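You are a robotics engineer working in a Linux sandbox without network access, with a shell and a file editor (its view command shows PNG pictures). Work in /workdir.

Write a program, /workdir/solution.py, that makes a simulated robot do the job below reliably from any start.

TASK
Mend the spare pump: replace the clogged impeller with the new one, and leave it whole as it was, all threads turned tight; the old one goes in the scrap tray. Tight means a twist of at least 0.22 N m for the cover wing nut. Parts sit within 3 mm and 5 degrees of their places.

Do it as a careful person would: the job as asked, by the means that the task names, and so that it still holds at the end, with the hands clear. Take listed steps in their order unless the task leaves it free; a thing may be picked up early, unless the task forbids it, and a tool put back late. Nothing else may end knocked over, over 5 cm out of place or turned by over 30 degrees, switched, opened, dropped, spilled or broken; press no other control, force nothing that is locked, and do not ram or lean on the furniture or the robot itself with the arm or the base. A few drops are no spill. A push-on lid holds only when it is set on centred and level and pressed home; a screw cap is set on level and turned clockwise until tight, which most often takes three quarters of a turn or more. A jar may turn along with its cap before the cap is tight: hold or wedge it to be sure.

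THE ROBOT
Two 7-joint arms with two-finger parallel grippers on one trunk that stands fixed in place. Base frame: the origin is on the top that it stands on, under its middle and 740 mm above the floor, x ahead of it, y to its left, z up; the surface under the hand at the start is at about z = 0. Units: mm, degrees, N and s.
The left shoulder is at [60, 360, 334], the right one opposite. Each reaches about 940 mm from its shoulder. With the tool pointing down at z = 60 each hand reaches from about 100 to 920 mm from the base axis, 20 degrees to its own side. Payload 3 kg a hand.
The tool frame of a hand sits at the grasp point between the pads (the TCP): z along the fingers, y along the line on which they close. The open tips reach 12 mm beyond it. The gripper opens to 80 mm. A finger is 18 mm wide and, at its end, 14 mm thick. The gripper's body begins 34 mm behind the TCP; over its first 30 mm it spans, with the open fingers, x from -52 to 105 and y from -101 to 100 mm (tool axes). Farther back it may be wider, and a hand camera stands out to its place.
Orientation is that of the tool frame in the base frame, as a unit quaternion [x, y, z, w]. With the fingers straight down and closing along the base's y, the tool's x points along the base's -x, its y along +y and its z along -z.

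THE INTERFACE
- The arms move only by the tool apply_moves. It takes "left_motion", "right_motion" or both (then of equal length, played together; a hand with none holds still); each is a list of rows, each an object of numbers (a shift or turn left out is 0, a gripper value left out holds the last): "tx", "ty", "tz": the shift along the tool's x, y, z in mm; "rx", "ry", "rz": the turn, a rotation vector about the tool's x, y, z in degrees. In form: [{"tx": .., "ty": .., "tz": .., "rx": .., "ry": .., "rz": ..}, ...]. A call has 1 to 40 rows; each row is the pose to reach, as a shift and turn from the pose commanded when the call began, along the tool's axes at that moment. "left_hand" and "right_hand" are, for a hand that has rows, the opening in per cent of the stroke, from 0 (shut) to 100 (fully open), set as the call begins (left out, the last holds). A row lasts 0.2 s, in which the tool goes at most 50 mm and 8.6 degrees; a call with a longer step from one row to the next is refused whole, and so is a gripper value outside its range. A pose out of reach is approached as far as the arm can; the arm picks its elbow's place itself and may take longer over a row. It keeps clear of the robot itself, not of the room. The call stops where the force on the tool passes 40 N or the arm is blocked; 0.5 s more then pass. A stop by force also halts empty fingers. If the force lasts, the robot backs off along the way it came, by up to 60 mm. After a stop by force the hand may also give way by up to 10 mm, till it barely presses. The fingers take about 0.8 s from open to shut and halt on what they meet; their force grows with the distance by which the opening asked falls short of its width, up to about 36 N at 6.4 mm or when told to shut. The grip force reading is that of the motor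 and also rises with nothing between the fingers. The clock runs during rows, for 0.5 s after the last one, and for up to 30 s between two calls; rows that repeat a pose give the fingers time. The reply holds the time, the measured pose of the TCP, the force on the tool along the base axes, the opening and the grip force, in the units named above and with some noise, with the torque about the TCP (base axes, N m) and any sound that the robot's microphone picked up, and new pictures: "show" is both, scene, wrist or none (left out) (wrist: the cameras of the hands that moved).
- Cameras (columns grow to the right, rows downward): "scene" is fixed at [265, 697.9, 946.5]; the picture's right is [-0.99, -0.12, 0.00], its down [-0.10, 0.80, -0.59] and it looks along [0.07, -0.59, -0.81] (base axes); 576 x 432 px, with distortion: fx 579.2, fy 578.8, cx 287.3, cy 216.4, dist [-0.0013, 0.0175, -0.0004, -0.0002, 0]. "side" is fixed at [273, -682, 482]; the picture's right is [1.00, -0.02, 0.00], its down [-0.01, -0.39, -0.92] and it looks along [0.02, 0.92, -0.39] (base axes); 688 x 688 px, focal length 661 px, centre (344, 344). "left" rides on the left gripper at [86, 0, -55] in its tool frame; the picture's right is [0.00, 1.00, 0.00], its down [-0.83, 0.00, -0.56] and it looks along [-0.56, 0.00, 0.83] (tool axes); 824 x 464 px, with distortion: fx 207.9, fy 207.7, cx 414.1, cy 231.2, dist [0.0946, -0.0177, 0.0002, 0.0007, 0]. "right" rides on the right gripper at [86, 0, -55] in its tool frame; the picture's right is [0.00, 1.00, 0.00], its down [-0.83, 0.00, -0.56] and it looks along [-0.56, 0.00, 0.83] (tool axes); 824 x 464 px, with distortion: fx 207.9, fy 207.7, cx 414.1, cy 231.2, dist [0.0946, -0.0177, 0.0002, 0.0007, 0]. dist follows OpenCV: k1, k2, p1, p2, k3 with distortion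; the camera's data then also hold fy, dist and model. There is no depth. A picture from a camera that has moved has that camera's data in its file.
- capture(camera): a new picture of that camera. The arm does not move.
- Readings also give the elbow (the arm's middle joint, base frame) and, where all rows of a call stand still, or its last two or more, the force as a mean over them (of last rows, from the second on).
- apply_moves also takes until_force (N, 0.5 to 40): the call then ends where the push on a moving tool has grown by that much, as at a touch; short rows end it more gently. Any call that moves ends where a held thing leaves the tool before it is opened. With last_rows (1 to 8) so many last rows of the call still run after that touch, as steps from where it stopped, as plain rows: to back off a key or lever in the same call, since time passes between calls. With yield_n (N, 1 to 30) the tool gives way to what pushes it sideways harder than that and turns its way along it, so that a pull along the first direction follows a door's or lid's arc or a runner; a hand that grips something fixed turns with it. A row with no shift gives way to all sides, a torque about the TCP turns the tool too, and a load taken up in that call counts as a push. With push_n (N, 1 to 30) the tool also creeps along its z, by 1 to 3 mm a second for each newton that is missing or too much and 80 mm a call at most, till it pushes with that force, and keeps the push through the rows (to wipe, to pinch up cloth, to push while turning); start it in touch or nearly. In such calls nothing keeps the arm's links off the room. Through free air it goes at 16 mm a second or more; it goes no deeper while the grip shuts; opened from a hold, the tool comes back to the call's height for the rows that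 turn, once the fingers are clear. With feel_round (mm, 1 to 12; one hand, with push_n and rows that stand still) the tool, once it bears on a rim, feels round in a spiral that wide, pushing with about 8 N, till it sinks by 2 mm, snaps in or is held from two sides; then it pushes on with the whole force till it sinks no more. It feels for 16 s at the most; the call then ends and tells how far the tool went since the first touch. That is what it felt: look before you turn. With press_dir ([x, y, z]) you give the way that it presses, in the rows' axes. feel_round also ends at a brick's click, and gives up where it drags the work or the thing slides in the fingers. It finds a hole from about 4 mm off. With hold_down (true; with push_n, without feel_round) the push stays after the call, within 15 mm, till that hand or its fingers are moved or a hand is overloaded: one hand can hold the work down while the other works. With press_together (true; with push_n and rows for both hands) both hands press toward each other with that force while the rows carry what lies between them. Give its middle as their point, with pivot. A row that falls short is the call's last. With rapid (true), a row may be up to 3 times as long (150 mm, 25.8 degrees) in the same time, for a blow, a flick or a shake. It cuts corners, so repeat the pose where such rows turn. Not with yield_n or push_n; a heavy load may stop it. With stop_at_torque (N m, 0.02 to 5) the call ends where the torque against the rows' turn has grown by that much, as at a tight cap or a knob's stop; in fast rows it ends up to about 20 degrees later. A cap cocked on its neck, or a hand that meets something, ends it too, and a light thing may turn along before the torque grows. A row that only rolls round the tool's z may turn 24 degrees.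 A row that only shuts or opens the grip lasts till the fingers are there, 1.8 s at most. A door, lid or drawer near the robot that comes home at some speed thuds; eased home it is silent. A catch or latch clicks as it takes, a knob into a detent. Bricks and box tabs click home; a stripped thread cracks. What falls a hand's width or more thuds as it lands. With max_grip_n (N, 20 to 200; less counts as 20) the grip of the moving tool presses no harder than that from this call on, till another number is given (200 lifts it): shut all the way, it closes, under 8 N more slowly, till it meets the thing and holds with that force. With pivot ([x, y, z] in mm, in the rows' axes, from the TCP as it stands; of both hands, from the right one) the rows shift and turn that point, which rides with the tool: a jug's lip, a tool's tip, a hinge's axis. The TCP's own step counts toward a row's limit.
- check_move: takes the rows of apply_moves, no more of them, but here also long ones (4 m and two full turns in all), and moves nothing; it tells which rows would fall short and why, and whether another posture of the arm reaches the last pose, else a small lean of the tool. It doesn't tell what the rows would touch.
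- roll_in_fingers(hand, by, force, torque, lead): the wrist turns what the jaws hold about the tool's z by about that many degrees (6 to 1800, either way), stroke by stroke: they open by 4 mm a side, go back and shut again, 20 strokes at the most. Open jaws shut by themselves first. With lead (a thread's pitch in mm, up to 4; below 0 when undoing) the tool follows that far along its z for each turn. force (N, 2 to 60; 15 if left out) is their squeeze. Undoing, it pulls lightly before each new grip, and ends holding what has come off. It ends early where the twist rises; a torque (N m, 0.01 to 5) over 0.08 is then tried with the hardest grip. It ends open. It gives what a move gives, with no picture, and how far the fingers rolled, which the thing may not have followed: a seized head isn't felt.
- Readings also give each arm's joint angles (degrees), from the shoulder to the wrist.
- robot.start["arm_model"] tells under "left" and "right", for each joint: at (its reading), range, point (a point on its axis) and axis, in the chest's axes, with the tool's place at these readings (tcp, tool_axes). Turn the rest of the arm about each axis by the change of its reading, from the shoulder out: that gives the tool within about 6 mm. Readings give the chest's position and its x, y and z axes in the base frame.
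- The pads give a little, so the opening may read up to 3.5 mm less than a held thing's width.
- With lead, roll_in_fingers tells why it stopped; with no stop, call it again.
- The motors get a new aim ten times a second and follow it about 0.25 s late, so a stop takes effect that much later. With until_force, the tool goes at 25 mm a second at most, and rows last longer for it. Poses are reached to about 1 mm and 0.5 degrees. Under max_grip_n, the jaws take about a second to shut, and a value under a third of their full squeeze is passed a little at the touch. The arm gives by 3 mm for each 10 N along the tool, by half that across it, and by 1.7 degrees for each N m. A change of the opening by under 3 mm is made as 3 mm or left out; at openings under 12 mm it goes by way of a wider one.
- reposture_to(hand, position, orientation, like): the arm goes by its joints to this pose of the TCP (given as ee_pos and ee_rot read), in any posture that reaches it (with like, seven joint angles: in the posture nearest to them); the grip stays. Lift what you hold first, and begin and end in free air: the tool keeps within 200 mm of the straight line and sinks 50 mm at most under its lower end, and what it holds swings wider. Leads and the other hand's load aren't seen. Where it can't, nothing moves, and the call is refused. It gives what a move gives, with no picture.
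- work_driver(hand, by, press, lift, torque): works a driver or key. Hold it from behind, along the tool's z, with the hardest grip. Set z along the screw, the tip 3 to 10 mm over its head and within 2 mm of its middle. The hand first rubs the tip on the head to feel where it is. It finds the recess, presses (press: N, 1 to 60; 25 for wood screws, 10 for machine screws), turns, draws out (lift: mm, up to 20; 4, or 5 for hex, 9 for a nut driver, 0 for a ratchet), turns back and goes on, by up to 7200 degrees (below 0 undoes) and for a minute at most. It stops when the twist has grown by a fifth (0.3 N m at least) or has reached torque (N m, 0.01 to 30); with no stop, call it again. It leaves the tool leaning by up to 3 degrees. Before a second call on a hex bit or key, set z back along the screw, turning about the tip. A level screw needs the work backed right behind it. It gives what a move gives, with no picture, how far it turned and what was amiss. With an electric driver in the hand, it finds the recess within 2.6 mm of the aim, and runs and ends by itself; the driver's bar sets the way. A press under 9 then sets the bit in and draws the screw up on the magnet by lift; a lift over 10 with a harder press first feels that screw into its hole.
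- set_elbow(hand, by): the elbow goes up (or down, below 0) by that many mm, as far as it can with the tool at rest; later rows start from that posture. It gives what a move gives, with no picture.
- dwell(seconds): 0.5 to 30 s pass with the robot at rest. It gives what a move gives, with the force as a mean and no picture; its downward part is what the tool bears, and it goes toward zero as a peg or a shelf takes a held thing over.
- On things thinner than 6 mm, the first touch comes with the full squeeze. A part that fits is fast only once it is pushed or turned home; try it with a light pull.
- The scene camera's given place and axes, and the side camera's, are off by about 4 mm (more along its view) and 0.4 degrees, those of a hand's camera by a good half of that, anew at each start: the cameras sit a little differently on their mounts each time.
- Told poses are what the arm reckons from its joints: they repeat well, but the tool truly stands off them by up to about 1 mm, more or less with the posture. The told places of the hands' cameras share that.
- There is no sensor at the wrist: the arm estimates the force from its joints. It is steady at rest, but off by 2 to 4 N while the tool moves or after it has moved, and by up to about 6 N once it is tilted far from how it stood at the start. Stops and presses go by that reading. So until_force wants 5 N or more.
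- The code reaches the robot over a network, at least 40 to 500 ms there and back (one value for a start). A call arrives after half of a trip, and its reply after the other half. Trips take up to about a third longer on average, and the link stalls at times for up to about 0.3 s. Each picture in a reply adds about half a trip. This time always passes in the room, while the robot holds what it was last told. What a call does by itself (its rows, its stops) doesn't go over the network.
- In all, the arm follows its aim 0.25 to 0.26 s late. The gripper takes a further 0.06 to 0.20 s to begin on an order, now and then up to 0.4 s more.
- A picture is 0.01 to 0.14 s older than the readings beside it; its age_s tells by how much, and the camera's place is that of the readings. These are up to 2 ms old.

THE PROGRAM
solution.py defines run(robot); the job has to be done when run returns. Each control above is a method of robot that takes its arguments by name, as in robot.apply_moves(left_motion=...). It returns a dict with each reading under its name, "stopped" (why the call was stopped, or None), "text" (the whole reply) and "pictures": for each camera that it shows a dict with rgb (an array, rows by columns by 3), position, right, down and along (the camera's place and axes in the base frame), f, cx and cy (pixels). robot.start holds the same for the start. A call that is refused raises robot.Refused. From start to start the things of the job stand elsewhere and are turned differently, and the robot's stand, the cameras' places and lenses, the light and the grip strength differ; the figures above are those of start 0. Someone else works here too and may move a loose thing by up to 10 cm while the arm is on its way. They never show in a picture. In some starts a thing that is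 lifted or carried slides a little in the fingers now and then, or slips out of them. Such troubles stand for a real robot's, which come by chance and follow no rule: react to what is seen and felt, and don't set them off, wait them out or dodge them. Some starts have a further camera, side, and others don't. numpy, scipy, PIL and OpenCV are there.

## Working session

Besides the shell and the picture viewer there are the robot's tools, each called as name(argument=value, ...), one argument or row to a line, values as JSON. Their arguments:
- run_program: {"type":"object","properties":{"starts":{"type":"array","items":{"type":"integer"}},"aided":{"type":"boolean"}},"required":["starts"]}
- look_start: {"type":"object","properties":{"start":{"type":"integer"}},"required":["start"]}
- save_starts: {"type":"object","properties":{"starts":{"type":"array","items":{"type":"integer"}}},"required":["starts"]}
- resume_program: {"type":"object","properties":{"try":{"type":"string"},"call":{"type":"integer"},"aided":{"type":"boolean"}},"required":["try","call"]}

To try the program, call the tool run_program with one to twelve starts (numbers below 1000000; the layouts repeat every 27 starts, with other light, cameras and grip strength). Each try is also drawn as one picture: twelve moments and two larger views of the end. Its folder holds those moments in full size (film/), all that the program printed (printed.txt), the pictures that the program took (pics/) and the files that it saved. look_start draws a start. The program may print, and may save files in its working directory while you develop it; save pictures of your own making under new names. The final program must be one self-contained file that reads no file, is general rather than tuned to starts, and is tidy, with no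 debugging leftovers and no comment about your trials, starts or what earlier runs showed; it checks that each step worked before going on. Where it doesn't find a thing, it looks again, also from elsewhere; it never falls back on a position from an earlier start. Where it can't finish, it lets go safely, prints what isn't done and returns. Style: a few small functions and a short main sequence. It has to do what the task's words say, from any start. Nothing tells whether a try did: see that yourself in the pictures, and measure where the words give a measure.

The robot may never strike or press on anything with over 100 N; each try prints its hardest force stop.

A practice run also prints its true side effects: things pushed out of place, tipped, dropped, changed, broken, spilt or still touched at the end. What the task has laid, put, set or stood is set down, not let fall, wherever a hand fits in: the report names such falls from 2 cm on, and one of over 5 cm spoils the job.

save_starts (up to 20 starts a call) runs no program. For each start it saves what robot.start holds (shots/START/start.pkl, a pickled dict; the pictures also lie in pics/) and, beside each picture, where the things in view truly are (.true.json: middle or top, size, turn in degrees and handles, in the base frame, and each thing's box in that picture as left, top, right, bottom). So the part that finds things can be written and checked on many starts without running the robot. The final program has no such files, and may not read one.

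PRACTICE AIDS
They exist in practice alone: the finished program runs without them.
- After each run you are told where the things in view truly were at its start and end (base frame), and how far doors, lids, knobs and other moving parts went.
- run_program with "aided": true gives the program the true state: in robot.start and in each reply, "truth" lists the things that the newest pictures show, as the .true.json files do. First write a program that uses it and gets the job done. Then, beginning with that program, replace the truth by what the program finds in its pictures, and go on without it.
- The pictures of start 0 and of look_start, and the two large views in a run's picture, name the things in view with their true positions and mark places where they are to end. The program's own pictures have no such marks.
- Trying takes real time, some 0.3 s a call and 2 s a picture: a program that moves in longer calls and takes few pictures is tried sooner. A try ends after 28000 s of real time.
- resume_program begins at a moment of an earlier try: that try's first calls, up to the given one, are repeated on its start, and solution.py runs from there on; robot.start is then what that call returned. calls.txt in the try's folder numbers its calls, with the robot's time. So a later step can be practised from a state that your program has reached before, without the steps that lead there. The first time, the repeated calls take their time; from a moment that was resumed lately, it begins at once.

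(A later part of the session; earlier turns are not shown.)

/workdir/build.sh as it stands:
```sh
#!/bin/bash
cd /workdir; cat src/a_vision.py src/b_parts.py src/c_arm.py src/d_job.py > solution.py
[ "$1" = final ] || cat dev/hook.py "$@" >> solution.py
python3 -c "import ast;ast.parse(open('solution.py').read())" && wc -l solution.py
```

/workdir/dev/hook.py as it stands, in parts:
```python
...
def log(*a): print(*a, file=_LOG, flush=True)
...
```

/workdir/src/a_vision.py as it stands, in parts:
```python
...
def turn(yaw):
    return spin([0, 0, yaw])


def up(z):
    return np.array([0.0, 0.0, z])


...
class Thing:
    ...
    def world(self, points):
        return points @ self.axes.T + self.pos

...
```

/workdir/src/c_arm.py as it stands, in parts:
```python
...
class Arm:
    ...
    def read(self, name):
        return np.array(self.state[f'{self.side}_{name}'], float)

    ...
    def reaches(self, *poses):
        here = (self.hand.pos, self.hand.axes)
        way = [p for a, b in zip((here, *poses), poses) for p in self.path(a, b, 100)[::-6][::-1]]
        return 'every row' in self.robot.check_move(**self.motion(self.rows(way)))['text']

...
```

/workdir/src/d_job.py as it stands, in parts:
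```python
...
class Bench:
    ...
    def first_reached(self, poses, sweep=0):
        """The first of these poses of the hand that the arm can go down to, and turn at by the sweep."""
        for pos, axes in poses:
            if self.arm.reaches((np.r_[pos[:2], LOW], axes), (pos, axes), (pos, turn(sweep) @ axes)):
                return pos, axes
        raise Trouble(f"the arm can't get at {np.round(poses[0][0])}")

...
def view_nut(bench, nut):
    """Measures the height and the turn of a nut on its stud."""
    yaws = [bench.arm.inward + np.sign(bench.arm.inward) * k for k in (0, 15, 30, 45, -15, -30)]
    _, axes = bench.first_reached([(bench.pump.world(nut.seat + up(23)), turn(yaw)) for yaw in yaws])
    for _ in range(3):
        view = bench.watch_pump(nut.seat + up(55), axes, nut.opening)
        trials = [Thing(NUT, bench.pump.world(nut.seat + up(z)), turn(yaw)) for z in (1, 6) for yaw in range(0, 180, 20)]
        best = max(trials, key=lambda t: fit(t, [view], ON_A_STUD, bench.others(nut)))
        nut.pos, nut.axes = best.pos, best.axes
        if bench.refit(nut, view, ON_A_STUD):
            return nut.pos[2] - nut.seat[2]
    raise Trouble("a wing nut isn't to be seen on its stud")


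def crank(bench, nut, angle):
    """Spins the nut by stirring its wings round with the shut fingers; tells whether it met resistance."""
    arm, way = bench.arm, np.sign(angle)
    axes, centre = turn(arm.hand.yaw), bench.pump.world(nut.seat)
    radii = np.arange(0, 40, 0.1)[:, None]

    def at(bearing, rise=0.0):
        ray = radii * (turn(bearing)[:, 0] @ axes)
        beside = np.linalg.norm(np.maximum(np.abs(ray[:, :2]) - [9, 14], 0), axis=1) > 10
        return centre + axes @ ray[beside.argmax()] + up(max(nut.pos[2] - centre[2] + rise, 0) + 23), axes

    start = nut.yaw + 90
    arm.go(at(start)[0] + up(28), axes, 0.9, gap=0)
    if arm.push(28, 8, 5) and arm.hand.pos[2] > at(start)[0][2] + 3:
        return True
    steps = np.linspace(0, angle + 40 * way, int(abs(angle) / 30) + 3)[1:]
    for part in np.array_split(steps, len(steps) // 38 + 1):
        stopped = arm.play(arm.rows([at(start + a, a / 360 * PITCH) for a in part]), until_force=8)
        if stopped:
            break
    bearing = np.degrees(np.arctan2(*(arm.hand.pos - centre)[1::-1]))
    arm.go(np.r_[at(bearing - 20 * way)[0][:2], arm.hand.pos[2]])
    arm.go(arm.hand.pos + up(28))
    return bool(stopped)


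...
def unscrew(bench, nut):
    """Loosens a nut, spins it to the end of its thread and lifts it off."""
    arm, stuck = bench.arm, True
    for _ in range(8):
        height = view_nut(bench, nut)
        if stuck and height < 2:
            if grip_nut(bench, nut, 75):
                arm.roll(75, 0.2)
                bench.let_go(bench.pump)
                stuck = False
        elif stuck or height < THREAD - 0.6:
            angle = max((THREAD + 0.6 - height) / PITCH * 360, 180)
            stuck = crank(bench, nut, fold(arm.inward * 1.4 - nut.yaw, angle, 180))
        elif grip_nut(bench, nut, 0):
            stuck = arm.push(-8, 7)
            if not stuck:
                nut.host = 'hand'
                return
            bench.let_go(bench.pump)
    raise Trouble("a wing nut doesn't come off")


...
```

```bash
cd /workdir && cat > lg.sh <<'EOF'
#!/bin/bash
# lg.sh run from to : compact log
awk -v a=${2:-0} -v b=${3:-99999} '/^#/{n=substr($1,2)+0} n>=a&&n<=b' runs/$1/log.txt | sed -E "s/ t=0\.[0-9]//; s/ tilt=0(\.0)?\b//g; s/\(right hand\)|\(left hand\)//; s/stopped in row/row/; s/, /,/g; s/ +/ /g" | cut -c1-${W:-170}
EOF
chmod +x lg.sh; ./lg.sh 019_start0 30 140 | grep -v "look>look"
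```

```text
#30 45.5 watch_pump>travel>go p=[244.7,217.4,179.9] y=90.2 F=[-2.1,-0.5,-1.1] Mz=-0.02 gap=27.5 
#31 46.3 watch_pump>travel>go p=[245.7,216.9,149.1] y=90.1 F=[-1.7,0.1,0.6] Mz=-0.01 gap=27.5 
 FIT pump q=0.94 at [245.1 149.3 -0. ] yaw=-0.0 err=[ 0.1 -0.7 -0. ] eyaw=-0
 FIT wing nut q=0.84 at [245.1 217.3 93.6] yaw=89.9.1 err=[ 0.1 -0.7 -0.4] eyaw=-0
#34 49.0 close_on>travel>go p=[245.0,218.3,135.3] y=89.6 F=[-1.0,0.3,0.6] Mz=-0.03 gap=27.5 
 FIT wing nut q=0.83 at [245.1 217.3 93.1] yaw=90.2.1 err=[ 0.1 -0.7 -0.9] eyaw=0
#36 51.0 grip_nut>close_on>go p=[245.1,216.3,131.6] y=90.2 F=[-1.0,-1.6,2.0] Mz=-0.1 gap=27.5 
#37 52.1 grip_nut>close_on>go p=[244.7,217.4,131.7] y=90.2 F=[-0.6,-0.5,0.6] Mz=-0.08 gap=27.5 
#38 53.9 grip_nut>close_on>push p=[245.1,218.0,106.6] y=90.2 F=[-1.0,0.1,0.7] Mz=-0.08 gap=27.5 
 FIT wing nut q=0.79 at [245.1 217.2 93.5] yaw=90.5.1 err=[ 0.1 -0.8 -0.5] eyaw=1
#40 55.9 grip_nut>close_on>go p=[245.3,216.8,106.4] y=89.5 F=[-1.5,0.7,0.1] Mz=-0.04 gap=27.5 
#41 57.0 grip_nut>close_on>go p=[245.1,218.2,107.4] y=90.2 F=[-2.5,-0.8,-0.3] Mz=-0.07 gap=27.5 
#42 58.0 grip_nut>close_on>go p=[245.3,217.0,107.5] y=90.2 F=[-1.6,0.4,-1.6] Mz=-0.1 gap=27.5 
#43 59.1 grip_nut>close_on>grip p=[245.2,217.0,107.4] y=89.5 F=[-1.7,1.6,-0.9] Mz=-0.26 gap=16.0 
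#44 61.0 open_pump>unscrew>roll p=[246.3,217.3,107.6] y=165.2 F=[2.5,5.3,-1.1] Mz=0.0 gap=15.0 
#45 62.6 unscrew>let_go>grip p=[246.3,217.4,107.5] y=165.4 F=[-0.9,-0.8,-1.1] Mz=-0.02 gap=28.2 
#46 63.5 unscrew>let_go>go p=[244.7,216.5,142.1] y=164.9 F=[-0.2,-0.2,-1.7] Mz=-0.11 gap=28.2 
#48 64.6 watch_pump>travel>go p=[245.2,215.7,179.4] y=164.8 F=[-1.9,0.0,-1.0] Mz=-0.07 gap=28.2 
#49 67.3 watch_pump>travel>go p=[245.0,218.0,181.1] y=89.8 F=[-2.6,-0.3,-0.8] Mz=-0.16 gap=28.2 
#50 68.2 watch_pump>travel>go p=[244.0,217.3,148.8] y=90.0 F=[-1.3,0.0,-0.4] Mz=0.0 gap=28.2 
 FIT pump q=0.76 at [245. 148.7 -0. ] yaw=-0.1 err=[-0. -1.3 -0. ] eyaw=-0
 FIT wing nut q=0.78 at [244.9 216.8 93.6] yaw=142.8 err=[-0.1 -1.2 -0.4] eyaw=-0
#52 70.8 unscrew>crank>go p=[230.7,197.4,145.1] y=90.0 F=[-0.8,-0.3,-1.0] Mz=0.05 gap=0.0 
#53 72.7 unscrew>crank>push p=[230.4,197.8,117.3] y=90.0 F=[-1.1,-0.2,1.2] Mz=-0.01 gap=0.0 
#54 79.9 open_pump>unscrew>crank p=[232.9,198.5,117.4] y=90.2 F=[-0.7,-0.7,-1.4] Mz=0.03 gap=0.0 ['row 13 : TOUCH']
#55 80.8 unscrew>crank>go p=[223.5,200.3,117.8] y=90.0 F=[0.1,-0.2,-0.4] Mz=-0.1 gap=0.0 
#56 81.8 unscrew>crank>go p=[224.0,200.2,146.1] y=90.0 F=[-1.6,-0.6,-0.5] Mz=-0.12 gap=0.0 
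#58 82.9 watch_pump>travel>go p=[223.6,199.7,179.7] y=90.1 F=[-0.5,-0.4,-1.4] Mz=-0.1 gap=0.0 
#59 84.2 watch_pump>travel>go p=[244.9,217.3,179.8] y=90.0 F=[-1.5,-1.6,-1.1] Mz=-0.03 gap=28.2 
#60 85.1 watch_pump>travel>go p=[245.2,216.7,148.8] y=90.1 F=[-1.8,-0.3,0.6] Mz=-0.07 gap=28.2 
 FIT pump q=0.76 at [244.9 149. -0. ] yaw=0.1 err=[-0.1 -1. -0. ] eyaw=0
 FIT wing nut q=0.90 at [244.8 217. 95.1] yaw=131.6 err=[-0.2 -1. 0.1] eyaw=-0
#63 87.7 close_on>travel>go p=[245.1,216.4,180.0] y=90.0 F=[-1.2,-0.9,-1.3] Mz=-0.2 gap=28.2 
#64 89.6 close_on>travel>go p=[245.0,217.3,180.5] y=131.8 F=[-1.9,-1.4,-0.2] Mz=-0.09 gap=28.2 
#65 90.6 close_on>travel>go p=[245.1,217.2,135.6] y=131.5 F=[-2.3,-0.8,0.4] Mz=-0.04 gap=28.2 
 FIT wing nut q=0.90 at [245.1 217.1 94.8] yaw=131.4 err=[ 0.1 -0.9 -0.2] eyaw=-1
#67 92.7 grip_nut>close_on>go p=[245.7,217.2,133.0] y=131.5 F=[-2.3,-0.3,0.1] Mz=-0.09 gap=28.2 
#68 94.3 grip_nut>close_on>push p=[245.6,216.7,108.3] y=131.5 F=[-1.6,-0.6,0.8] Mz=-0.15 gap=28.2 
 FIT wing nut q=0.91 at [245. 217. 94.8] yaw=132.0 err=[ 0. -1. -0.2] eyaw=-0
#70 96.4 grip_nut>close_on>go p=[244.8,217.2,108.1] y=131.5 F=[-1.4,-0.8,-1.4] Mz=0.0 gap=28.2 
#71 97.5 grip_nut>close_on>grip p=[245.4,217.3,108.8] y=131.5 F=[0.6,2.3,-0.6] Mz=-0.01 gap=16.0 
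#72 99.3 open_pump>unscrew>roll p=[245.5,217.8,109.1] y=-153.1 F=[0.4,3.6,-0.2] Mz=-0.05 gap=16.0 
#73 100.8 unscrew>let_go>grip p=[245.5,217.8,109.0] y=-152.9 F=[-2.4,-0.9,-0.1] Mz=-0.07 gap=28.2 
#74 101.7 unscrew>let_go>go p=[244.7,217.2,143.6] y=-153.4 F=[-1.0,-0.1,-2.2] Mz=-0.24 gap=28.2 
#76 102.7 watch_pump>travel>go p=[245.4,216.9,179.7] y=-153.5 F=[-1.4,1.3,-1.7] Mz=-0.2 gap=28.2 
#77 106.4 watch_pump>travel>go p=[244.7,217.5,180.9] y=89.8 F=[-1.8,1.2,-0.3] Mz=0.0 gap=28.2 
#78 107.2 watch_pump>travel>go p=[243.7,216.6,148.1] y=90.2 F=[-0.5,-0.2,-0.8] Mz=-0.02 gap=28.2 
 FIT pump q=0.94 at [245.1 149.1 -0. ] yaw=0.1 err=[ 0.1 -0.9 -0. ] eyaw=0
 FIT wing nut q=0.92 at [245.2 217. 95.5] yaw=28.5 err=[ 0.2 -1. 0.5] eyaw=0
#80 109.9 unscrew>crank>go p=[234.8,236.3,146.6] y=90.2 F=[0.1,-0.5,-0.1] Mz=-0.14 gap=0.0 
#81 111.7 unscrew>crank>push p=[235.1,236.3,118.6] y=90.2 F=[-1.9,0.6,1.0] Mz=0.0 gap=0.0 
#82 127.3 open_pump>unscrew>crank p=[252.6,198.2,121.5] y=90.1 F=[-3.4,-0.5,0.3] Mz=-0.21 gap=0.0 
#83 130.6 open_pump>unscrew>crank p=[258.1,235.5,122.2] y=90.2 F=[-1.6,0.4,-0.7] Mz=-0.07 gap=0.0 ['row 5 : TOUCH']
#84 131.5 unscrew>crank>go p=[267.4,232.9,122.3] y=90.2 F=[-0.8,0.3,-0.7] Mz=-0.05 gap=0.0 
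#85 132.3 unscrew>crank>go p=[267.3,232.8,150.2] y=90.2 F=[-2.0,-0.5,-1.1] Mz=-0.08 gap=0.0 
#87 133.3 watch_pump>travel>go p=[267.7,233.2,180.6] y=90.2 F=[-0.7,0.6,-2.2] Mz=-0.21 gap=0.0 
#88 134.7 watch_pump>travel>go p=[245.2,216.3,179.0] y=90.2 F=[-1.1,0.9,-0.2] Mz=-0.04 gap=28.2 
#89 135.6 watch_pump>travel>go p=[245.0,217.5,150.0] y=90.2 F=[-2.1,-0.7,-0.6] Mz=0.03 gap=28.2 
 FIT pump q=0.77 at [245.1 148.8 -0. ] yaw=0.2 err=[ 0.1 -1.2 -0. ] eyaw=0
 FIT wing nut q=0.90 at [245. 216.7 98.8] yaw=127.3 err=[-0. -1.3 -0.2] eyaw=-1
#91 138.2 unscrew>crank>go p=[223.5,200.5,149.7] y=90.2 F=[-1.0,0.0,-1.5] Mz=-0.09 gap=0.0 
#92 140.1 unscrew>crank>push p=[223.7,200.9,121.7] y=90.2 F=[-0.9,-1.1,0.8] Mz=0.02 gap=0.0 
#93 147.7 open_pump>unscrew>crank p=[233.7,197.7,123.6] y=90.2 F=[-1.5,0.3,-0.7] Mz=-0.07 gap=0.0 ['row 14 : TOUCH']
#94 148.5 unscrew>crank>go p=[224.6,199.3,123.2] y=90.2 F=[-0.1,-0.1,-0.5] Mz=-0.06 gap=0.0 
#95 149.4 unscrew>crank>go p=[225.1,199.0,151.0] y=90.2 F=[-1.2,-0.3,-1.1] Mz=-0.07 gap=0.0 
#97 150.4 watch_pump>travel>go p=[224.9,199.6,180.1] y=90.2 F=[-1.5,-0.3,-0.6] Mz=-0.04 gap=0.0 
#98 151.7 watch_pump>travel>go p=[244.4,216.1,179.9] y=89.7 F=[-1.0,-0.7,-0.3] Mz=-0.13 gap=28.2 
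#99 152.6 watch_pump>travel>go p=[244.7,217.2,148.7] y=90.3 F=[-2.2,-1.2,0.2] Mz=0.03 gap=28.2 
 FIT pump q=0.83 at [244.7 148.8 -0. ] yaw=-0.0 err=[-0.3 -1.2 -0. ] eyaw=-0
 FIT wing nut q=0.88 at [244.7 216.8 99.9] yaw=131.1 err=[-0.3 -1.2 -0.1] eyaw=-1
#101 155.3 unscrew>crank>go p=[225.2,199.5,151.6] y=90.2 F=[-1.0,0.2,-1.0] Mz=-0.09 gap=0.0 
#102 157.2 unscrew>crank>push p=[224.7,199.6,123.2] y=90.3 F=[-2.2,-0.7,1.0] Mz=-0.03 gap=0.0 
#103 167.6 open_pump>unscrew>crank p=[249.7,236.1,124.7] y=90.2 F=[-0.3,0.2,-0.6] Mz=-0.14 gap=0.0 
#104 168.5 unscrew>crank>go p=[257.2,235.4,124.4] y=90.2 F=[-3.7,0.6,0.1] Mz=-0.13 gap=0.0 
#105 169.3 unscrew>crank>go p=[258.1,235.4,152.3] y=90.2 F=[-2.0,-1.2,-1.9] Mz=0.07 gap=0.0 
#107 170.8 watch_pump>travel>go p=[244.3,216.6,149.5] y=89.8 F=[-0.3,-1.0,-0.2] Mz=-0.12 gap=28.2 
 FIT pump q=0.93 at [245. 149. -0.] yaw=-0.0 err=[ 0. -1. -0.] eyaw=-0
 FIT wing nut q=0.92 at [244.6 217.1 101.1] yaw=141.9 err=[ 0.6 -0.9 0.1] eyaw=-0
#110 173.5 close_on>travel>go p=[244.1,217.3,180.4] y=89.8 F=[-1.3,0.3,-1.0] Mz=-0.05 gap=28.2 
#111 175.6 close_on>travel>go p=[244.5,216.3,179.4] y=142.0 F=[-1.7,-0.7,-0.5] Mz=0.0 gap=28.2 
#112 176.4 close_on>travel>go p=[244.4,217.9,142.7] y=141.8 F=[-2.1,-1.3,0.3] Mz=0.06 gap=28.2 
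 FIT wing nut q=0.94 at [244.7 217.2 101.1] yaw=142.3 err=[ 0.7 -0.8 0.1] eyaw=0
#114 178.4 grip_nut>close_on>go p=[244.6,217.4,139.4] y=141.8 F=[-1.5,-1.2,1.2] Mz=0.06 gap=28.2 
#115 180.1 grip_nut>close_on>push p=[244.7,217.5,115.0] y=141.8 F=[-1.4,-1.0,0.3] Mz=-0.09 gap=28.2 
 FIT wing nut q=0.90 at [244.7 217.2 100.8] yaw=142.0 err=[ 0.7 -0.8 -0.2] eyaw=-0
#117 182.2 grip_nut>close_on>go p=[244.8,217.0,114.3] y=141.8 F=[-1.0,0.1,1.0] Mz=-0.1 gap=28.2 
#118 183.3 grip_nut>close_on>grip p=[244.7,217.3,114.4] y=141.8 F=[-1.5,0.9,0.2] Mz=-0.09 gap=16.0 
#119 184.9 open_pump>unscrew>push p=[244.7,217.4,121.8] y=141.8 F=[-1.4,-0.3,-1.3] Mz=0.02 gap=16.0 
#121 186.4 set_down>travel>go p=[245.1,217.4,180.7] y=141.7 F=[-2.1,-1.0,0.3] Mz=-0.2 gap=16.0 
#122 187.7 set_down>travel>go p=[239.8,320.1,179.5] y=135.2 F=[-1.9,-1.2,-1.3] Mz=-0.09 gap=16.0 
#123 189.3 set_down>travel>go p=[238.9,320.5,48.3] y=134.8 F=[-1.9,0.3,-0.3] Mz=-0.04 gap=16.0 
 FIT wing nut q=0.81 at [239.6 320. 34.8] yaw=137.8.4 err=[-0.4 -1. -0.2] eyaw=-0
#125 191.1 lay_aside>set_down>go p=[240.4,320.0,19.5] y=134.8 F=[-0.2,-0.8,0.6] Mz=-0.15 gap=16.0 
#126 193.3 lay_aside>set_down>push p=[239.7,319.8,12.9] y=135.0 F=[0.3,-0.7,-0.2] Mz=-0.05 gap=16.0 ['row 6 : TOUCH']
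#127 194.4 set_down>let_go>grip p=[239.7,319.8,12.8] y=135.0 F=[0.4,-0.8,-0.6] Mz=-0.02 gap=28.2 
#128 195.3 set_down>let_go>go p=[240.0,319.5,47.8] y=135.0 F=[-1.4,-0.1,0.2] Mz=-0.11 gap=28.2 
 FIT wing nut q=0.91 at [240.2 318.8 0. ] yaw=137.5 err=[ 0.2 -1.2 0. ] eyaw=-1
#131 197.9 watch_pump>travel>go p=[240.0,319.5,180.7] y=134.8 F=[-1.7,0.4,-2.4] Mz=-0.05 gap=28.2 
#132 199.8 watch_pump>travel>go p=[245.8,81.2,179.1] y=90.1 F=[-2.0,0.1,0.4] Mz=-0.16 gap=28.2 
#133 200.6 watch_pump>travel>go p=[244.9,81.6,149.7] y=90.1 F=[-1.3,-0.5,0.2] Mz=0.03 gap=28.2 
 FIT pump q=0.81 at [244.9 148.3 -0. ] yaw=0.0 err=[-0.1 -1.7 -0. ] eyaw=0
 FIT wing nut q=0.88 at [245. 80.3 94.2] yaw=90.1 err=[-0. -1.7 0.2] eyaw=0
#136 203.2 close_on>travel>go p=[244.9,80.4,135.5] y=90.2 F=[-1.3,-0.1,-0.2] Mz=-0.01 gap=28.2 
 FIT wing nut q=0.82 at [245. 80.3 94.5] yaw=89.9 err=[ 0. -1.7 0.5] eyaw=-0
#138 205.3 grip_nut>close_on>go p=[245.3,80.2,132.7] y=90.2 F=[-1.0,0.8,0.7] Mz=-0.1 gap=28.2 
#139 206.9 grip_nut>close_on>push p=[245.2,80.3,107.7] y=90.1 F=[-2.0,0.2,0.0] Mz=0.0 gap=28.2 
 FIT wing nut q=0.87 at [244.9 80.3 94.3] yaw=90.4 err=[-0.1 -1.7 0.3] eyaw=0
```

```bash
cd /workdir && sed -i 's/s\/ tilt=0(\\.0)?\\b\/\/g/s\/ tilt=0(\\.[0-9])?( |$)\/ \/g/' lg.sh && ./lg.sh 019_start0 141 230 | grep -E "crank p|roll|FIT wing|check|TOUCH" | head -40; ./lg.sh 019_start7 28 230 | grep -E "crank p|roll|FIT wing|check|TOUCH" | W=250 cut -c1-200
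```

```text
#143 211.9 open_pump>unscrew>roll p=[246.9,81.3,108.4] y=165.1 F=[2.7,3.9,-0.7] Mz=-0.04 gap=16.0 
 FIT wing nut q=0.77 at [244.7 81. 94.3] yaw=-15.3 err=[-0.3 -1. 0.3] eyaw=-0 
#154 231.6 open_pump>unscrew>crank p=[253.8,99.5,118.5] y=90.2 F=[-1.7,-0.4,-0.4] Mz=-0.11 gap=0.0 ['row 13 : TOUCH']
 FIT wing nut q=0.91 at [245.1 80.5 95.9] yaw=147.0 err=[ 0.1 -1.5 0.9] eyaw=-0 
 FIT wing nut q=0.81 at [245.3 81. 95.2] yaw=146.8 err=[ 0.3 -1. 0.2] eyaw=-0 
 FIT wing nut q=0.86 at [245.2 81.1 95. ] yaw=147.0 err=[ 0.2 -0.9 0. ] eyaw=-0 
#174 255.7 open_pump>unscrew>roll p=[245.4,82.1,109.0] y=42.1 F=[-1.6,2.9,-0.1] Mz=-0.07 gap=16.0 
 FIT wing nut q=0.92 at [245.2 80.3 96.1] yaw=42.5 err=[ 0.2 -1.7 0.1] eyaw=0 
#184 272.6 open_pump>unscrew>crank p=[257.3,98.7,120.2] y=89.8 F=[-1.1,0.0,-0.8] Mz=-0.16 gap=0.0 ['row 11 : TOUCH']
 FIT wing nut q=0.86 at [245.1 80.4 96.8] yaw=130.3 err=[ 0.1 -1.6 0.8] eyaw=-1 
#194 286.6 open_pump>unscrew>crank p=[257.6,98.7,120.4] y=90.0 F=[-1.5,-0.9,-0.9] Mz=0.0 gap=0.0 ['row 8 : TOUCH']
 FIT wing nut q=0.93 at [244.9 80.6 97.4] yaw=129.8 err=[-0.1 -1.4 0.4] eyaw=-0 
#204 300.7 open_pump>unscrew>crank p=[257.2,98.8,121.3] y=89.8 F=[-2.1,-0.5,-0.5] Mz=0.04 gap=0.0 ['row 8 : TOUCH']
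 FIT wing nut q=0.90 at [244.8 80.6 98. ] yaw=133.1 err=[-0.2 -1.4 -0. ] eyaw=0 
#214 314.7 open_pump>unscrew>crank p=[258.6,99.0,122.0] y=90.0 F=[-2.3,0.5,-0.9] Mz=-0.12 gap=0.0 ['row 7 : TOUCH']
 FIT wing nut q=0.89 at [244.9 80.5 98.6] yaw=117.6 err=[-0.1 -1.5 0.6] eyaw=-0 
#225 329.9 open_pump>unscrew>crank p=[259.5,98.7,122.3] y=90.0 F=[-1.5,-0.5,-0.9] Mz=-0.06 gap=0.0 ['row 8 : TOUCH']
 FIT wing nut q=0.81 at [195.4 267.7 93.1] yaw=89.7 err=[ 0.4 -0.3 -0.9] eyaw=-0 
 check right hand would fall short: row 2,3,4 (row 2: the arm would meet the robot's body; short by 12.0 mm and 0.0 degrees; another posture of the arm reaches the last p
 check right hand would fall short: row 2,3 (row 2: the arm would meet the robot's body; short by 12.0 mm and 0.0 degrees; another posture of the arm reaches the last pos
 check right hand would fall short: row 2,3,4 (row 2: the arm would meet the robot's body; short by 12.0 mm and 0.0 degrees; another posture of the arm reaches the last p
 FIT wing nut q=0.79 at [195.5 267.7 93.2] yaw=90.1 err=[ 0.5 -0.3 -0.8] eyaw=0 
 FIT wing nut q=0.75 at [195.3 267.6 92.7] yaw=89.3 err=[ 0.3 -0.4 -1.3] eyaw=-1 
#46 53.1 open_pump>unscrew>roll p=[195.7,268.0,106.5] y=-179.0 F=[-1.0,0.1,-1.9] Mz=0.13 gap=15.2 
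 FIT wing nut q=0.73 at [195.3 267.9 93.5] yaw=158.7 err=[ 0.3 -0.1 -0.5] eyaw=-0 
#57 66.8 open_pump>unscrew>crank p=[219.5,268.1,116.9] y=90.5 F=[1.0,-3.0,-1.3] Mz=0.06 gap=0.0 ["right hand out of reach,approached as far as the arm can: row 4 (row 4: 
#58 69.4 open_pump>unscrew>crank p=[198.5,287.3,119.9] y=90.5 F=[1.6,-1.2,-0.4] Mz=0.05 gap=0.0 ['right hand out of reach,approached as far as the arm can: row 5 (row 5: 
#59 71.4 open_pump>unscrew>crank p=[199.1,286.9,121.8] y=90.5 F=[-0.8,-0.7,-0.7] Mz=0.12 gap=0.0 ['right hand out of reach,approached as far as the arm can: row 3 (row 3:
 FIT wing nut q=0.79 at [195.3 267.9 94.4] yaw=141.0 err=[ 0.3 -0.1 -0.6] eyaw=-1 
#68 82.1 open_pump>unscrew>crank p=[219.6,271.3,117.8] y=89.9 F=[-0.1,-0.2,-1.3] Mz=0.05 gap=0.0 ["right hand out of reach,approached as far as the arm can: row 5 (row 5:
#69 86.5 open_pump>unscrew>crank p=[200.5,287.6,122.2] y=90.0 F=[0.3,-0.2,-0.8] Mz=0.08 gap=0.0 ['right hand out of reach,approached as far as the arm can: row 7 (row 7: 
 FIT wing nut q=0.81 at [195.4 267.9 95. ] yaw=135.6 err=[ 0.4 -0.1 -0. ] eyaw=-0 
#77 96.6 open_pump>unscrew>crank p=[219.4,272.5,117.9] y=90.0 F=[-0.3,-0.7,-0.7] Mz=0.18 gap=0.0 ["right hand out of reach,approached as far as the arm can: row 6 (row 6:
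#78 97.7 open_pump>unscrew>crank p=[216.1,271.6,118.5] y=89.9 F=[2.2,1.2,0.1] Mz=0.15 gap=0.0 ['row 1 : TOUCH']
 FIT wing nut q=0.79 at [195.2 267.9 95.6] yaw=64.7 err=[ 0.2 -0.1 -0.4] eyaw=-0 
 check right hand would fall short: row 1,2,3,4 (row 1: the arm would meet the other arm; short by 17.0 mm and 14.0 degrees; another posture of the arm reaches the last p
 check right hand would fall short: row 1,2,3,4 (row 1: the arm would meet the other arm; short by 10.0 mm and 6.0 degrees; another posture of the arm reaches the last po
 check right hand would fall short: row 1,2,3,4 (row 1: the arm would meet the other arm; short by 21.0 mm and 23.0 degrees; another posture of the arm reaches the last p
 check right hand would fall short: row 2,3,4 (row 2: the arm would meet the robot's body; short by 9.0 mm and 0.0 degrees; another posture of the arm reaches the last po
 check right hand would fall short: row 1,2,3,4 (row 1: the arm would meet the other arm; short by 23.0 mm and 30.0 degrees; another posture of the arm reaches the last p
```

```bash
cd /workdir && python3 - <<'EOF'
s=open('src/d_job.py').read()
s=s.replace('''    yaws = [bench.arm.inward + np.sign(bench.arm.inward) * k for k in (0, 15, 30, 45, -15, -30)]
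    _, axes = bench.first_reached([(bench.pump.world(nut.seat + up(23)), turn(yaw)) for yaw in yaws])
    for _ in range(3):
''','''    ring = [bench.pump.world(nut.seat + up(25)) + 28 * turn(a)[:, 0] for a in range(0, 360, 60)]
    turns = [turn(bench.arm.inward * k) for k in (1, 1.2, 1.35, 0.8, 0.65, 1.5)]
    axes = next((axes for axes in turns if bench.arm.reaches(*[(pos, axes) for pos in ring])), turns[0])
    for _ in range(3):
''')
s=s.replace("axis=1) > 10\n","axis=1) > 8\n").replace("rise, 0) + 23), axes","rise, 0) + 25), axes")
s=s.replace("for a in part]), until_force=8)","for a in part]), until_force=13)")
s=s.replace("angle + 40 * way","angle + 30 * way")
s=s.replace("if stuck and height < 2:","if stuck and height < 1.2:")
open('src/d_job.py','w').write(s)
EOF
./build.sh
```

```text
1000 solution.py
```

run_program(
  starts=[0,7,25],
  aided=true,
)

```text
start 0: the program ran to its end; ended at 272 s after 182 calls; force stops 0; side effects: none; picture: runs/020_start0/film.png
truly, at the start (base frame, mm): new impeller middle [138.0, -53.0, 15.0], turned -27.0 degrees; pump cover middle [245.0, 150.0, 106.0], turned -90.0 degrees; shaft cap middle [245.0, 150.0, 105.0], turned -90.0 degrees; cover wing nut middle [245.0, 218.0, 105.0], turned -90.0 degrees; cover wing nut middle [245.0, 82.0, 105.0], turned -90.0 degrees; scrap top [307.0, -58.0, 4.0], turned -76.0 degrees; pump leaflet middle [567.0, 267.0, 133.0], turned -73.0 degrees
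truly, at the end (base frame, mm): new impeller middle [138.0, -53.0, 15.0], turned -27.0 degrees; pump cover middle [244.0, 149.0, 106.0], turned -91.0 degrees; shaft cap middle [243.0, 149.0, 105.0], turned -91.0 degrees; cover wing nut middle [240.0, 321.0, 11.0], turned 138.0 degrees; cover wing nut middle [242.0, 81.0, 110.0], turned -41.0 degrees; scrap top [307.0, -58.0, 4.0], turned -76.0 degrees; spare pump body middle [257.0, 149.0, 53.0], turned -91.0 degrees; scrap tray middle [307.0, -58.0, 14.0], turned -76.0 degrees; penlight middle [190.0, -210.0, 11.0], turned 1.0 degrees; pump leaflet middle [567.0, 267.0, 133.0], turned -73.0 degrees; grease tub middle [30.0, -170.0, 35.0], turned -86.0 degrees
FAILED  File "solution.py", line 996, in run
    try: _run(_Robot(robot))
         ~~~~^^^^^^^^^^^^^^^
  File "solution.py", line 941, in run
    step(bench)
    ~~~~^^^^^^^
  File "solution.py", line 884, in open_pump
    unscrew(bench, nut)
    ~~~~~~~^^^^^^^^^^^^
  File "solution.py", line 833, in unscrew
    raise Trouble("a wing nut doesn't come off")
<run_path>.Trouble: a wing nut doesn't come off

start 7: the program ran to its end; ended at 86 s after 104 calls; force stops 0; side effects: none; picture: runs/020_start7/film.png
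truly, at the start (base frame, mm): new impeller middle [119.0, -11.0, 15.0], turned -34.0 degrees; pump cover middle [195.0, 200.0, 106.0], turned -90.0 degrees; cover wing nut middle [195.0, 268.0, 105.0], turned -90.0 degrees; cover wing nut middle [195.0, 132.0, 105.0], turned -90.0 degrees; scrap top [272.0, 9.0, 4.0], turned -96.0 degrees; pump leaflet middle [557.0, 267.0, 133.0], turned -79.0 degrees
truly, at the end (base frame, mm): new impeller middle [119.0, -11.0, 15.0], turned -34.0 degrees; pump cover middle [195.0, 200.0, 106.0], turned -90.0 degrees; shaft cap middle [195.0, 200.0, 105.0], turned -90.0 degrees; cover wing nut middle [195.0, 268.0, 106.0], turned 174.0 degrees; cover wing nut middle [195.0, 132.0, 105.0], turned -90.0 degrees; clogged impeller middle [195.0, 200.0, 81.0], turned -90.0 degrees; scrap top [272.0, 9.0, 4.0], turned -96.0 degrees; spare pump body middle [208.0, 200.0, 53.0], turned -90.0 degrees; scrap tray middle [272.0, 9.0, 14.0], turned -96.0 degrees; pump leaflet middle [557.0, 267.0, 133.0], turned -79.0 degrees
FAILED 75):
       ~~~~~~~~^^^^^^^^^^^^^^^^
  File "solution.py", line 811, in grip_nut
    return bench.close_on(nut, bench.first_reached(poses, sweep)[1], ON_A_STUD)
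                               ~~~~~~~~~~~~~~~~~~~^^^^^^^^^^^^^^
  File "solution.py", line 642, in first_reached
    raise Trouble(f"the arm can't get at {np.round(poses[0][0])}")
<run_path>.Trouble: the arm can't get at [195. 267. 108.]

start 25: the program ran to its end; ended at 69 s after 40 calls; force stops 0; side effects: none; picture: runs/020_start25/film.png
truly, at the start (base frame, mm): new impeller middle [239.0, -28.0, 15.0], turned -1.0 degrees; pump cover middle [295.0, -200.0, 106.0], turned -90.0 degrees; shaft cap middle [295.0, -200.0, 105.0], turned -90.0 degrees; cover wing nut middle [295.0, -132.0, 105.0], turned -90.0 degrees; cover wing nut middle [295.0, -268.0, 105.0], turned -90.0 degrees; scrap top [484.0, -371.0, 4.0], turned -88.0 degrees; pump leaflet middle [670.0, -173.0, 133.0], turned -88.0 degrees; penlight middle [240.0, -560.0, 11.0], turned 1.0 degrees; scrap tray middle [484.0, -371.0, 14.0], turned -88.0 degrees
truly, at the end (base frame, mm): new impeller middle [239.0, -28.0, 15.0], turned -1.0 degrees; pump cover middle [295.0, -200.0, 106.0], turned -90.0 degrees; shaft cap middle [295.0, -200.0, 105.0], turned -90.0 degrees; cover wing nut middle [295.0, -132.0, 105.0], turned -90.0 degrees; cover wing nut middle [295.0, -268.0, 105.0], turned -90.0 degrees; scrap top [484.0, -371.0, 4.0], turned -88.0 degrees
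FAILED   ~~~~~~~~~~~^^^^^^^^^^^^^^^^^^
  File "solution.py", line 591, in locate
    self.travel(*lookout)
    ~~~~~~~~~~~^^^^^^^^^^
  File "solution.py", line 505, in travel
    arm.go(pos, axes, gap=gap)
    ~~~~~~^^^^^^^^^^^^^^^^^^^^
  File "solution.py", line 437, in go
    raise Trouble(f"the {self.side} arm can't reach {np.round(pos)}")
<run_path>.Trouble: the left arm can't reach [260. 400. 400.]
```

```bash
cd /workdir && ./lg.sh 020_start0 28 230 | grep -E "crank p|roll|check|TOUCH" | head -40; ./lg.sh 020_start7 28 230 | grep -E "crank p|roll|check|TOUCH" | cut -c1-150; ./lg.sh 020_start25 0 230 | grep -v "look>look" | cut -c1-150
```

```text
#41 57.7 open_pump>unscrew>roll p=[245.6,217.5,107.6] y=165.4 F=[-0.9,1.7,-1.2] Mz=0.0 gap=15.0 
#51 81.5 open_pump>unscrew>crank p=[262.9,200.5,120.9] y=90.3 F=[-2.0,-0.1,-1.3] Mz=-0.16 gap=0.0 
#52 94.1 open_pump>unscrew>crank p=[267.0,221.7,124.3] y=90.3 F=[-1.1,-2.6,1.1] Mz=-0.19 gap=0.0 
#53 97.6 open_pump>unscrew>crank p=[224.0,223.4,124.8] y=90.4 F=[-1.6,-1.1,-0.2] Mz=-0.1 gap=0.0 ['row 6 : TOUCH']
#61 111.2 open_pump>unscrew>crank p=[252.2,233.1,125.4] y=89.8 F=[-1.4,-0.4,-0.2] Mz=-0.05 gap=0.0 ['row 12 : TOUCH']
#69 125.2 open_pump>unscrew>crank p=[254.0,233.7,127.7] y=89.8 F=[0.9,-2.5,1.3] Mz=0.03 gap=0.0 
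#93 151.9 lay_aside>set_down>push p=[240.3,320.5,13.2] y=135.1 F=[-0.8,-1.4,1.3] Mz=-0.02 gap=16.0 ['row 6 : TOUCH']
#110 170.7 open_pump>unscrew>roll p=[246.2,81.4,108.4] y=164.9 F=[1.5,1.1,0.4] Mz=-0.11 gap=16.0 
#120 184.2 open_pump>unscrew>crank p=[223.8,86.5,120.1] y=90.0 F=[-1.0,-1.4,-0.6] Mz=-0.11 gap=0.0 ['row 4 : TOUCH']
#138 203.5 open_pump>unscrew>roll p=[245.8,81.0,108.5] y=132.5 F=[1.1,2.7,-0.4] Mz=-0.16 gap=16.0 
#148 217.9 open_pump>unscrew>crank p=[252.0,96.6,120.9] y=90.1 F=[-1.4,-0.9,-0.2] Mz=-0.04 gap=0.0 ['row 9 : TOUCH']
#156 231.1 open_pump>unscrew>crank p=[222.2,86.5,122.2] y=90.2 F=[-0.2,-2.6,0.3] Mz=-0.1 gap=0.0 ['row 10 : TOUCH']
#164 244.4 open_pump>unscrew>crank p=[251.1,96.8,123.4] y=89.6 F=[-2.2,-1.5,0.1] Mz=-0.1 gap=0.0 ['row 11 : TOUCH']
#172 256.2 open_pump>unscrew>crank p=[249.8,96.8,123.8] y=90.2 F=[-1.7,-0.9,0.2] Mz=0.04 gap=0.0 ['row 8 : TOUCH']
#180 270.4 open_pump>unscrew>crank p=[250.8,95.9,124.8] y=90.2 F=[-0.8,-1.6,0.3] Mz=-0.05 gap=0.0 ['row 13 : TOUCH']
 check right hand would fall short: row 2,3,4 (row 2: the arm would meet the robot's body; short by 4.0 mm and 0.0 degrees; another posture of the arm
 check right hand would fall short: row 3 (row 3: the arm would meet the robot's body; short by 14.0 mm and 0.0 degrees; another posture of the arm re
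 check right hand would fall short: row 2 (row 2: the arm would meet the robot's body; short by 7.0 mm and 0.0 degrees; another posture of the arm rea
 check right hand would fall short: row 3,4 (row 3: the arm would meet the other arm; short by 23.0 mm and 0.0 degrees; another posture of the arm rea
 check right hand would fall short: row 4 (row 4: the arm would meet the robot's body; short by 0.0 mm and 4.0 degrees; no clear posture reaches the l
 check right hand would fall short: row 2,3,4,5,6,7 (row 2: the arm would meet the other arm; short by 9.0 mm and 47.0 degrees; no clear posture reach
 check right hand would fall short: row 4 (row 4: the arm would meet the robot's body; short by 0.0 mm and 13.0 degrees; no clear posture reaches the 
 check right hand would fall short: row 2,3,4,5,6,7 (row 2: the arm would meet the other arm; short by 8.0 mm and 40.0 degrees; no clear posture reach
 check right hand would fall short: row 3,4 (row 3: the arm would meet the other arm; short by 25.0 mm and 0.0 degrees; another posture of the arm rea
 check right hand would fall short: row 4 (row 4: the arm would meet the robot's body; short by 0.0 mm and 4.0 degrees; no clear posture reaches the l
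 check right hand would fall short: row 2,3,4,5,6,7 (row 2: the arm would meet the other arm; short by 9.0 mm and 48.0 degrees; no clear posture reach
 check right hand would fall short: row 4 (row 4: the arm would meet the robot's body; short by 0.0 mm and 12.0 degrees; no clear posture reaches the 
 check right hand would fall short: row 2,3,4,5,6,7 (row 2: the arm would meet the other arm; short by 8.0 mm and 40.0 degrees; no clear posture reach
 check right hand would fall short: row 3,4 (row 3: the arm would meet the other arm; short by 24.0 mm and 0.0 degrees; another posture of the arm rea
 check right hand would fall short: row 2,3,4 (row 2: the arm would meet the robot's body; short by 12.0 mm and 0.0 degrees; another posture of the ar
 check right hand would fall short: row 2 (row 2: the arm would meet the robot's body; short by 9.0 mm and 0.0 degrees; another posture of the arm rea
 check right hand would fall short: row 2,3,4 (row 2: the arm would meet the robot's body; short by 12.0 mm and 0.0 degrees; another posture of the ar
#78 66.7 open_pump>unscrew>roll p=[195.7,268.0,106.9] y=-175.9 F=[3.8,2.9,-1.3] Mz=0.0 gap=15.2 
 check right hand would fall short: row 4,5 (row 4: the arm would meet the other arm; short by 25.0 mm and 0.0 degrees; another posture of the arm rea
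#89 81.1 open_pump>unscrew>crank p=[197.8,285.4,119.4] y=108.0 F=[0.6,-1.0,-1.6] Mz=0.01 gap=0.0 ['row 8 : TOUCH']
 check right hand would fall short: row 3,4 (row 3: the arm would meet the other arm; short by 23.0 mm and 0.0 degrees; another posture of the arm rea
 check right hand would fall short: row 2,3,4,5,6 (row 2: the arm would meet the other arm; short by 11.0 mm and 39.0 degrees; no clear posture reache
 check right hand would fall short: row 4,5 (row 4: the arm would meet the robot's body; short by 0.0 mm and 14.0 degrees; no clear posture reaches th
 check right hand would fall short: row 2,3,4,5,6 (row 2: the arm would meet the other arm; short by 9.0 mm and 31.0 degrees; no clear posture reaches
 check right hand would fall short: row 4,5 (row 4: the arm would meet the robot's body; short by 0.0 mm and 22.0 degrees; no clear posture reaches th
 check right hand would fall short: row 2,3,4,5,6 (row 2: the arm would meet the other arm; short by 12.0 mm and 46.0 degrees; no clear posture reache
 check right hand would fall short: row 4,5 (row 4: the arm would meet the robot's body; short by 0.0 mm and 6.0 degrees; no clear posture reaches the
 check right hand would fall short: row 2,3,4,5,6 (row 2: the arm would meet the other arm; short by 7.0 mm and 23.0 degrees; no clear posture reaches
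 check right hand would fall short: row 1,2,3,4,5,6 (row 1: the arm would meet the other arm; short by 2.0 mm and 8.0 degrees; no clear posture reache
 check right hand would fall short: row 5 (row 5: the arm would meet the robot's body; short by 0.0 mm and 43.0 degrees; no clear posture reaches the 
#1 1.0 _run_code>survey>go p=[543.1,-22.8,399.9] y=0.0 F=[-0.5,-0.4,-0.5] Mz=-0.3 gap=80.0 
#2 2.1 _run_code>survey>go p=[403.6,-514.7,400.1] y=0.1 F=[-0.2,-0.8,1.0] Mz=0.08 gap=80.0 
#3 5.4 _run_code>survey>go p=[300.6,230.9,399.8] y=-90.3 F=[-0.6,-1.2,0.2] Mz=-0.09 gap=80.0 
#4 8.7 _run_code>survey>go p=[299.8,-229.4,400.2] y=89.8 F=[1.4,-0.3,-0.7] Mz=0.01 gap=80.0 
#5 9.8 _run_code>survey>look p=[301.1,230.6,400.0] y=-90.0 F=[-0.3,-0.7,0.1] Mz=-0.14 gap=80.0 
#6 11.1 _run_code>survey>look p=[300.4,-229.8,400.0] y=90.1 F=[1.3,-0.3,-0.7] Mz=-0.04 gap=80.0 
#7 19.1 _run_code>survey>stow p=[-342.4,-934.1,271.8] y=-125.0 F=[0.5,0.2,0.4] Mz=-0.05 gap=80.0 
#9 23.1 inspect>travel>go p=[295.9,-202.9,298.0] y=-90.0 F=[-0.8,0.2,-0.5] Mz=-0.02 gap=80.0 
 FIT pump q=0.89 at [ 295.1 -199.2 0. ] yaw=-0.2 err=[0.1 0.8 0. ] eyaw=-0 
#12 27.2 survey>calibrate>go p=[295.9,-198.7,300.3] y=-90.0 F=[1.2,0.7,-0.4] Mz=0.03 gap=80.0 
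#15 31.9 survey>calibrate>go p=[295.7,-199.7,180.4] y=-170.2 F=[-1.4,0.3,0.2] Mz=0.13 gap=80.0 
#18 36.7 survey>calibrate>go p=[294.1,-199.0,179.9] y=-89.8 F=[-1.6,0.5,-0.4] Mz=0.08 gap=80.0 
#21 41.5 survey>calibrate>go p=[295.3,-199.3,179.4] y=-9.8 F=[-0.4,1.3,-2.1] Mz=0.02 gap=80.0 
 FIT pump q=0.89 at [ 293.8 -200.7 0. ] yaw=-0.3 err=[-1.2 -0.7 0. ] eyaw=-0 mount [-0.73,0.24,1.59,0.07,0.11,0.03]
 check left hand would fall short: row 2 (row 2: the arm is stretched; short by 71.0 mm and 20.0 degrees; no clear posture reaches the last pose from 
 check left hand would fall short: row 1 (row 1: the arm is stretched; short by 71.0 mm and 3.0 degrees; no clear posture reaches the last pose from h
 check left hand would fall short: row 2 (row 2: the arm is stretched; short by 106.0 mm and 24.0 degrees; no clear posture reaches the last pose from
 check left hand would fall short: row 1 (row 1: the arm is stretched; short by 106.0 mm and 3.0 degrees; no clear posture reaches the last pose from 
#28 49.2 locate>travel>go p=[298.4,229.8,400.6] y=-89.8 F=[0.0,0.0,-0.9] Mz=0.02 gap=80.0 
 check left hand would fall short: row 4 (row 4: the arm would meet the robot's body; short by 3.0 mm and 8.0 degrees; another posture of the arm reac
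#32 54.8 locate>travel>go p=[420.5,-0.3,398.6] y=0.1 F=[-0.6,-0.2,-0.7] Mz=-0.01 gap=80.0 
 check left hand would fall short: row 5,6 (row 5: the arm would meet the robot's body; short by 3.0 mm and 30.0 degrees; another posture of the arm r
#36 62.0 locate>travel>go p=[325.9,234.7,399.5] y=-158.6 F=[0.1,-0.3,-1.3] Mz=-0.01 gap=80.0 
#37 65.7 locate>travel>go p=[263.4,392.0,401.2] y=94.8 F=[-0.8,-0.2,-0.6] Mz=-0.21 gap=80.0 ['left hand out of reach,approached as far as the arm can:
#38 66.8 locate>travel>go p=[263.6,391.9,401.3] y=94.9 F=[-0.7,-0.1,-0.6] Mz=-0.22 gap=80.0 ['left hand out of reach,approached as far as the arm can:
#39 67.9 locate>travel>go p=[263.7,391.8,402.3] y=94.5 F=[-0.1,0.6,-0.6] Mz=-0.11 gap=80.0 ['left hand out of reach,approached as far as the arm can: 
#40 69.0 locate>travel>go p=[263.7,391.8,402.2] y=94.5 F=[-0.1,0.6,-0.6] Mz=-0.1 gap=80.0 ['left hand out of reach,approached as far as the arm can: r
Traceback (most recent call last):
 File "solution.py",line 996,in run
 try: _run(_Robot(robot))
 ~~~~^^^^^^^^^^^^^^^
 File "solution.py",line 941,in run
 step(bench)
 ~~~~^^^^^^^
 File "solution.py",line 613,in survey
 self.locate(self.tray,views)
 ~~~~~~~~~~~^^^^^^^^^^^^^^^^^^
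 File "solution.py",line 591,in locate
 self.travel(*lookout)
 ~~~~~~~~~~~^^^^^^^^^^
 File "solution.py",line 505,in travel
 arm.go(pos,axes,gap=gap)
 ~~~~~~^^^^^^^^^^^^^^^^^^^^
 File "solution.py",line 437,in go
 raise Trouble(f"the {self.side} arm can't reach {np.round(pos)}")
<run_path>.Trouble: the left arm can't reach [260. 400. 400.]

END cpu 3
```

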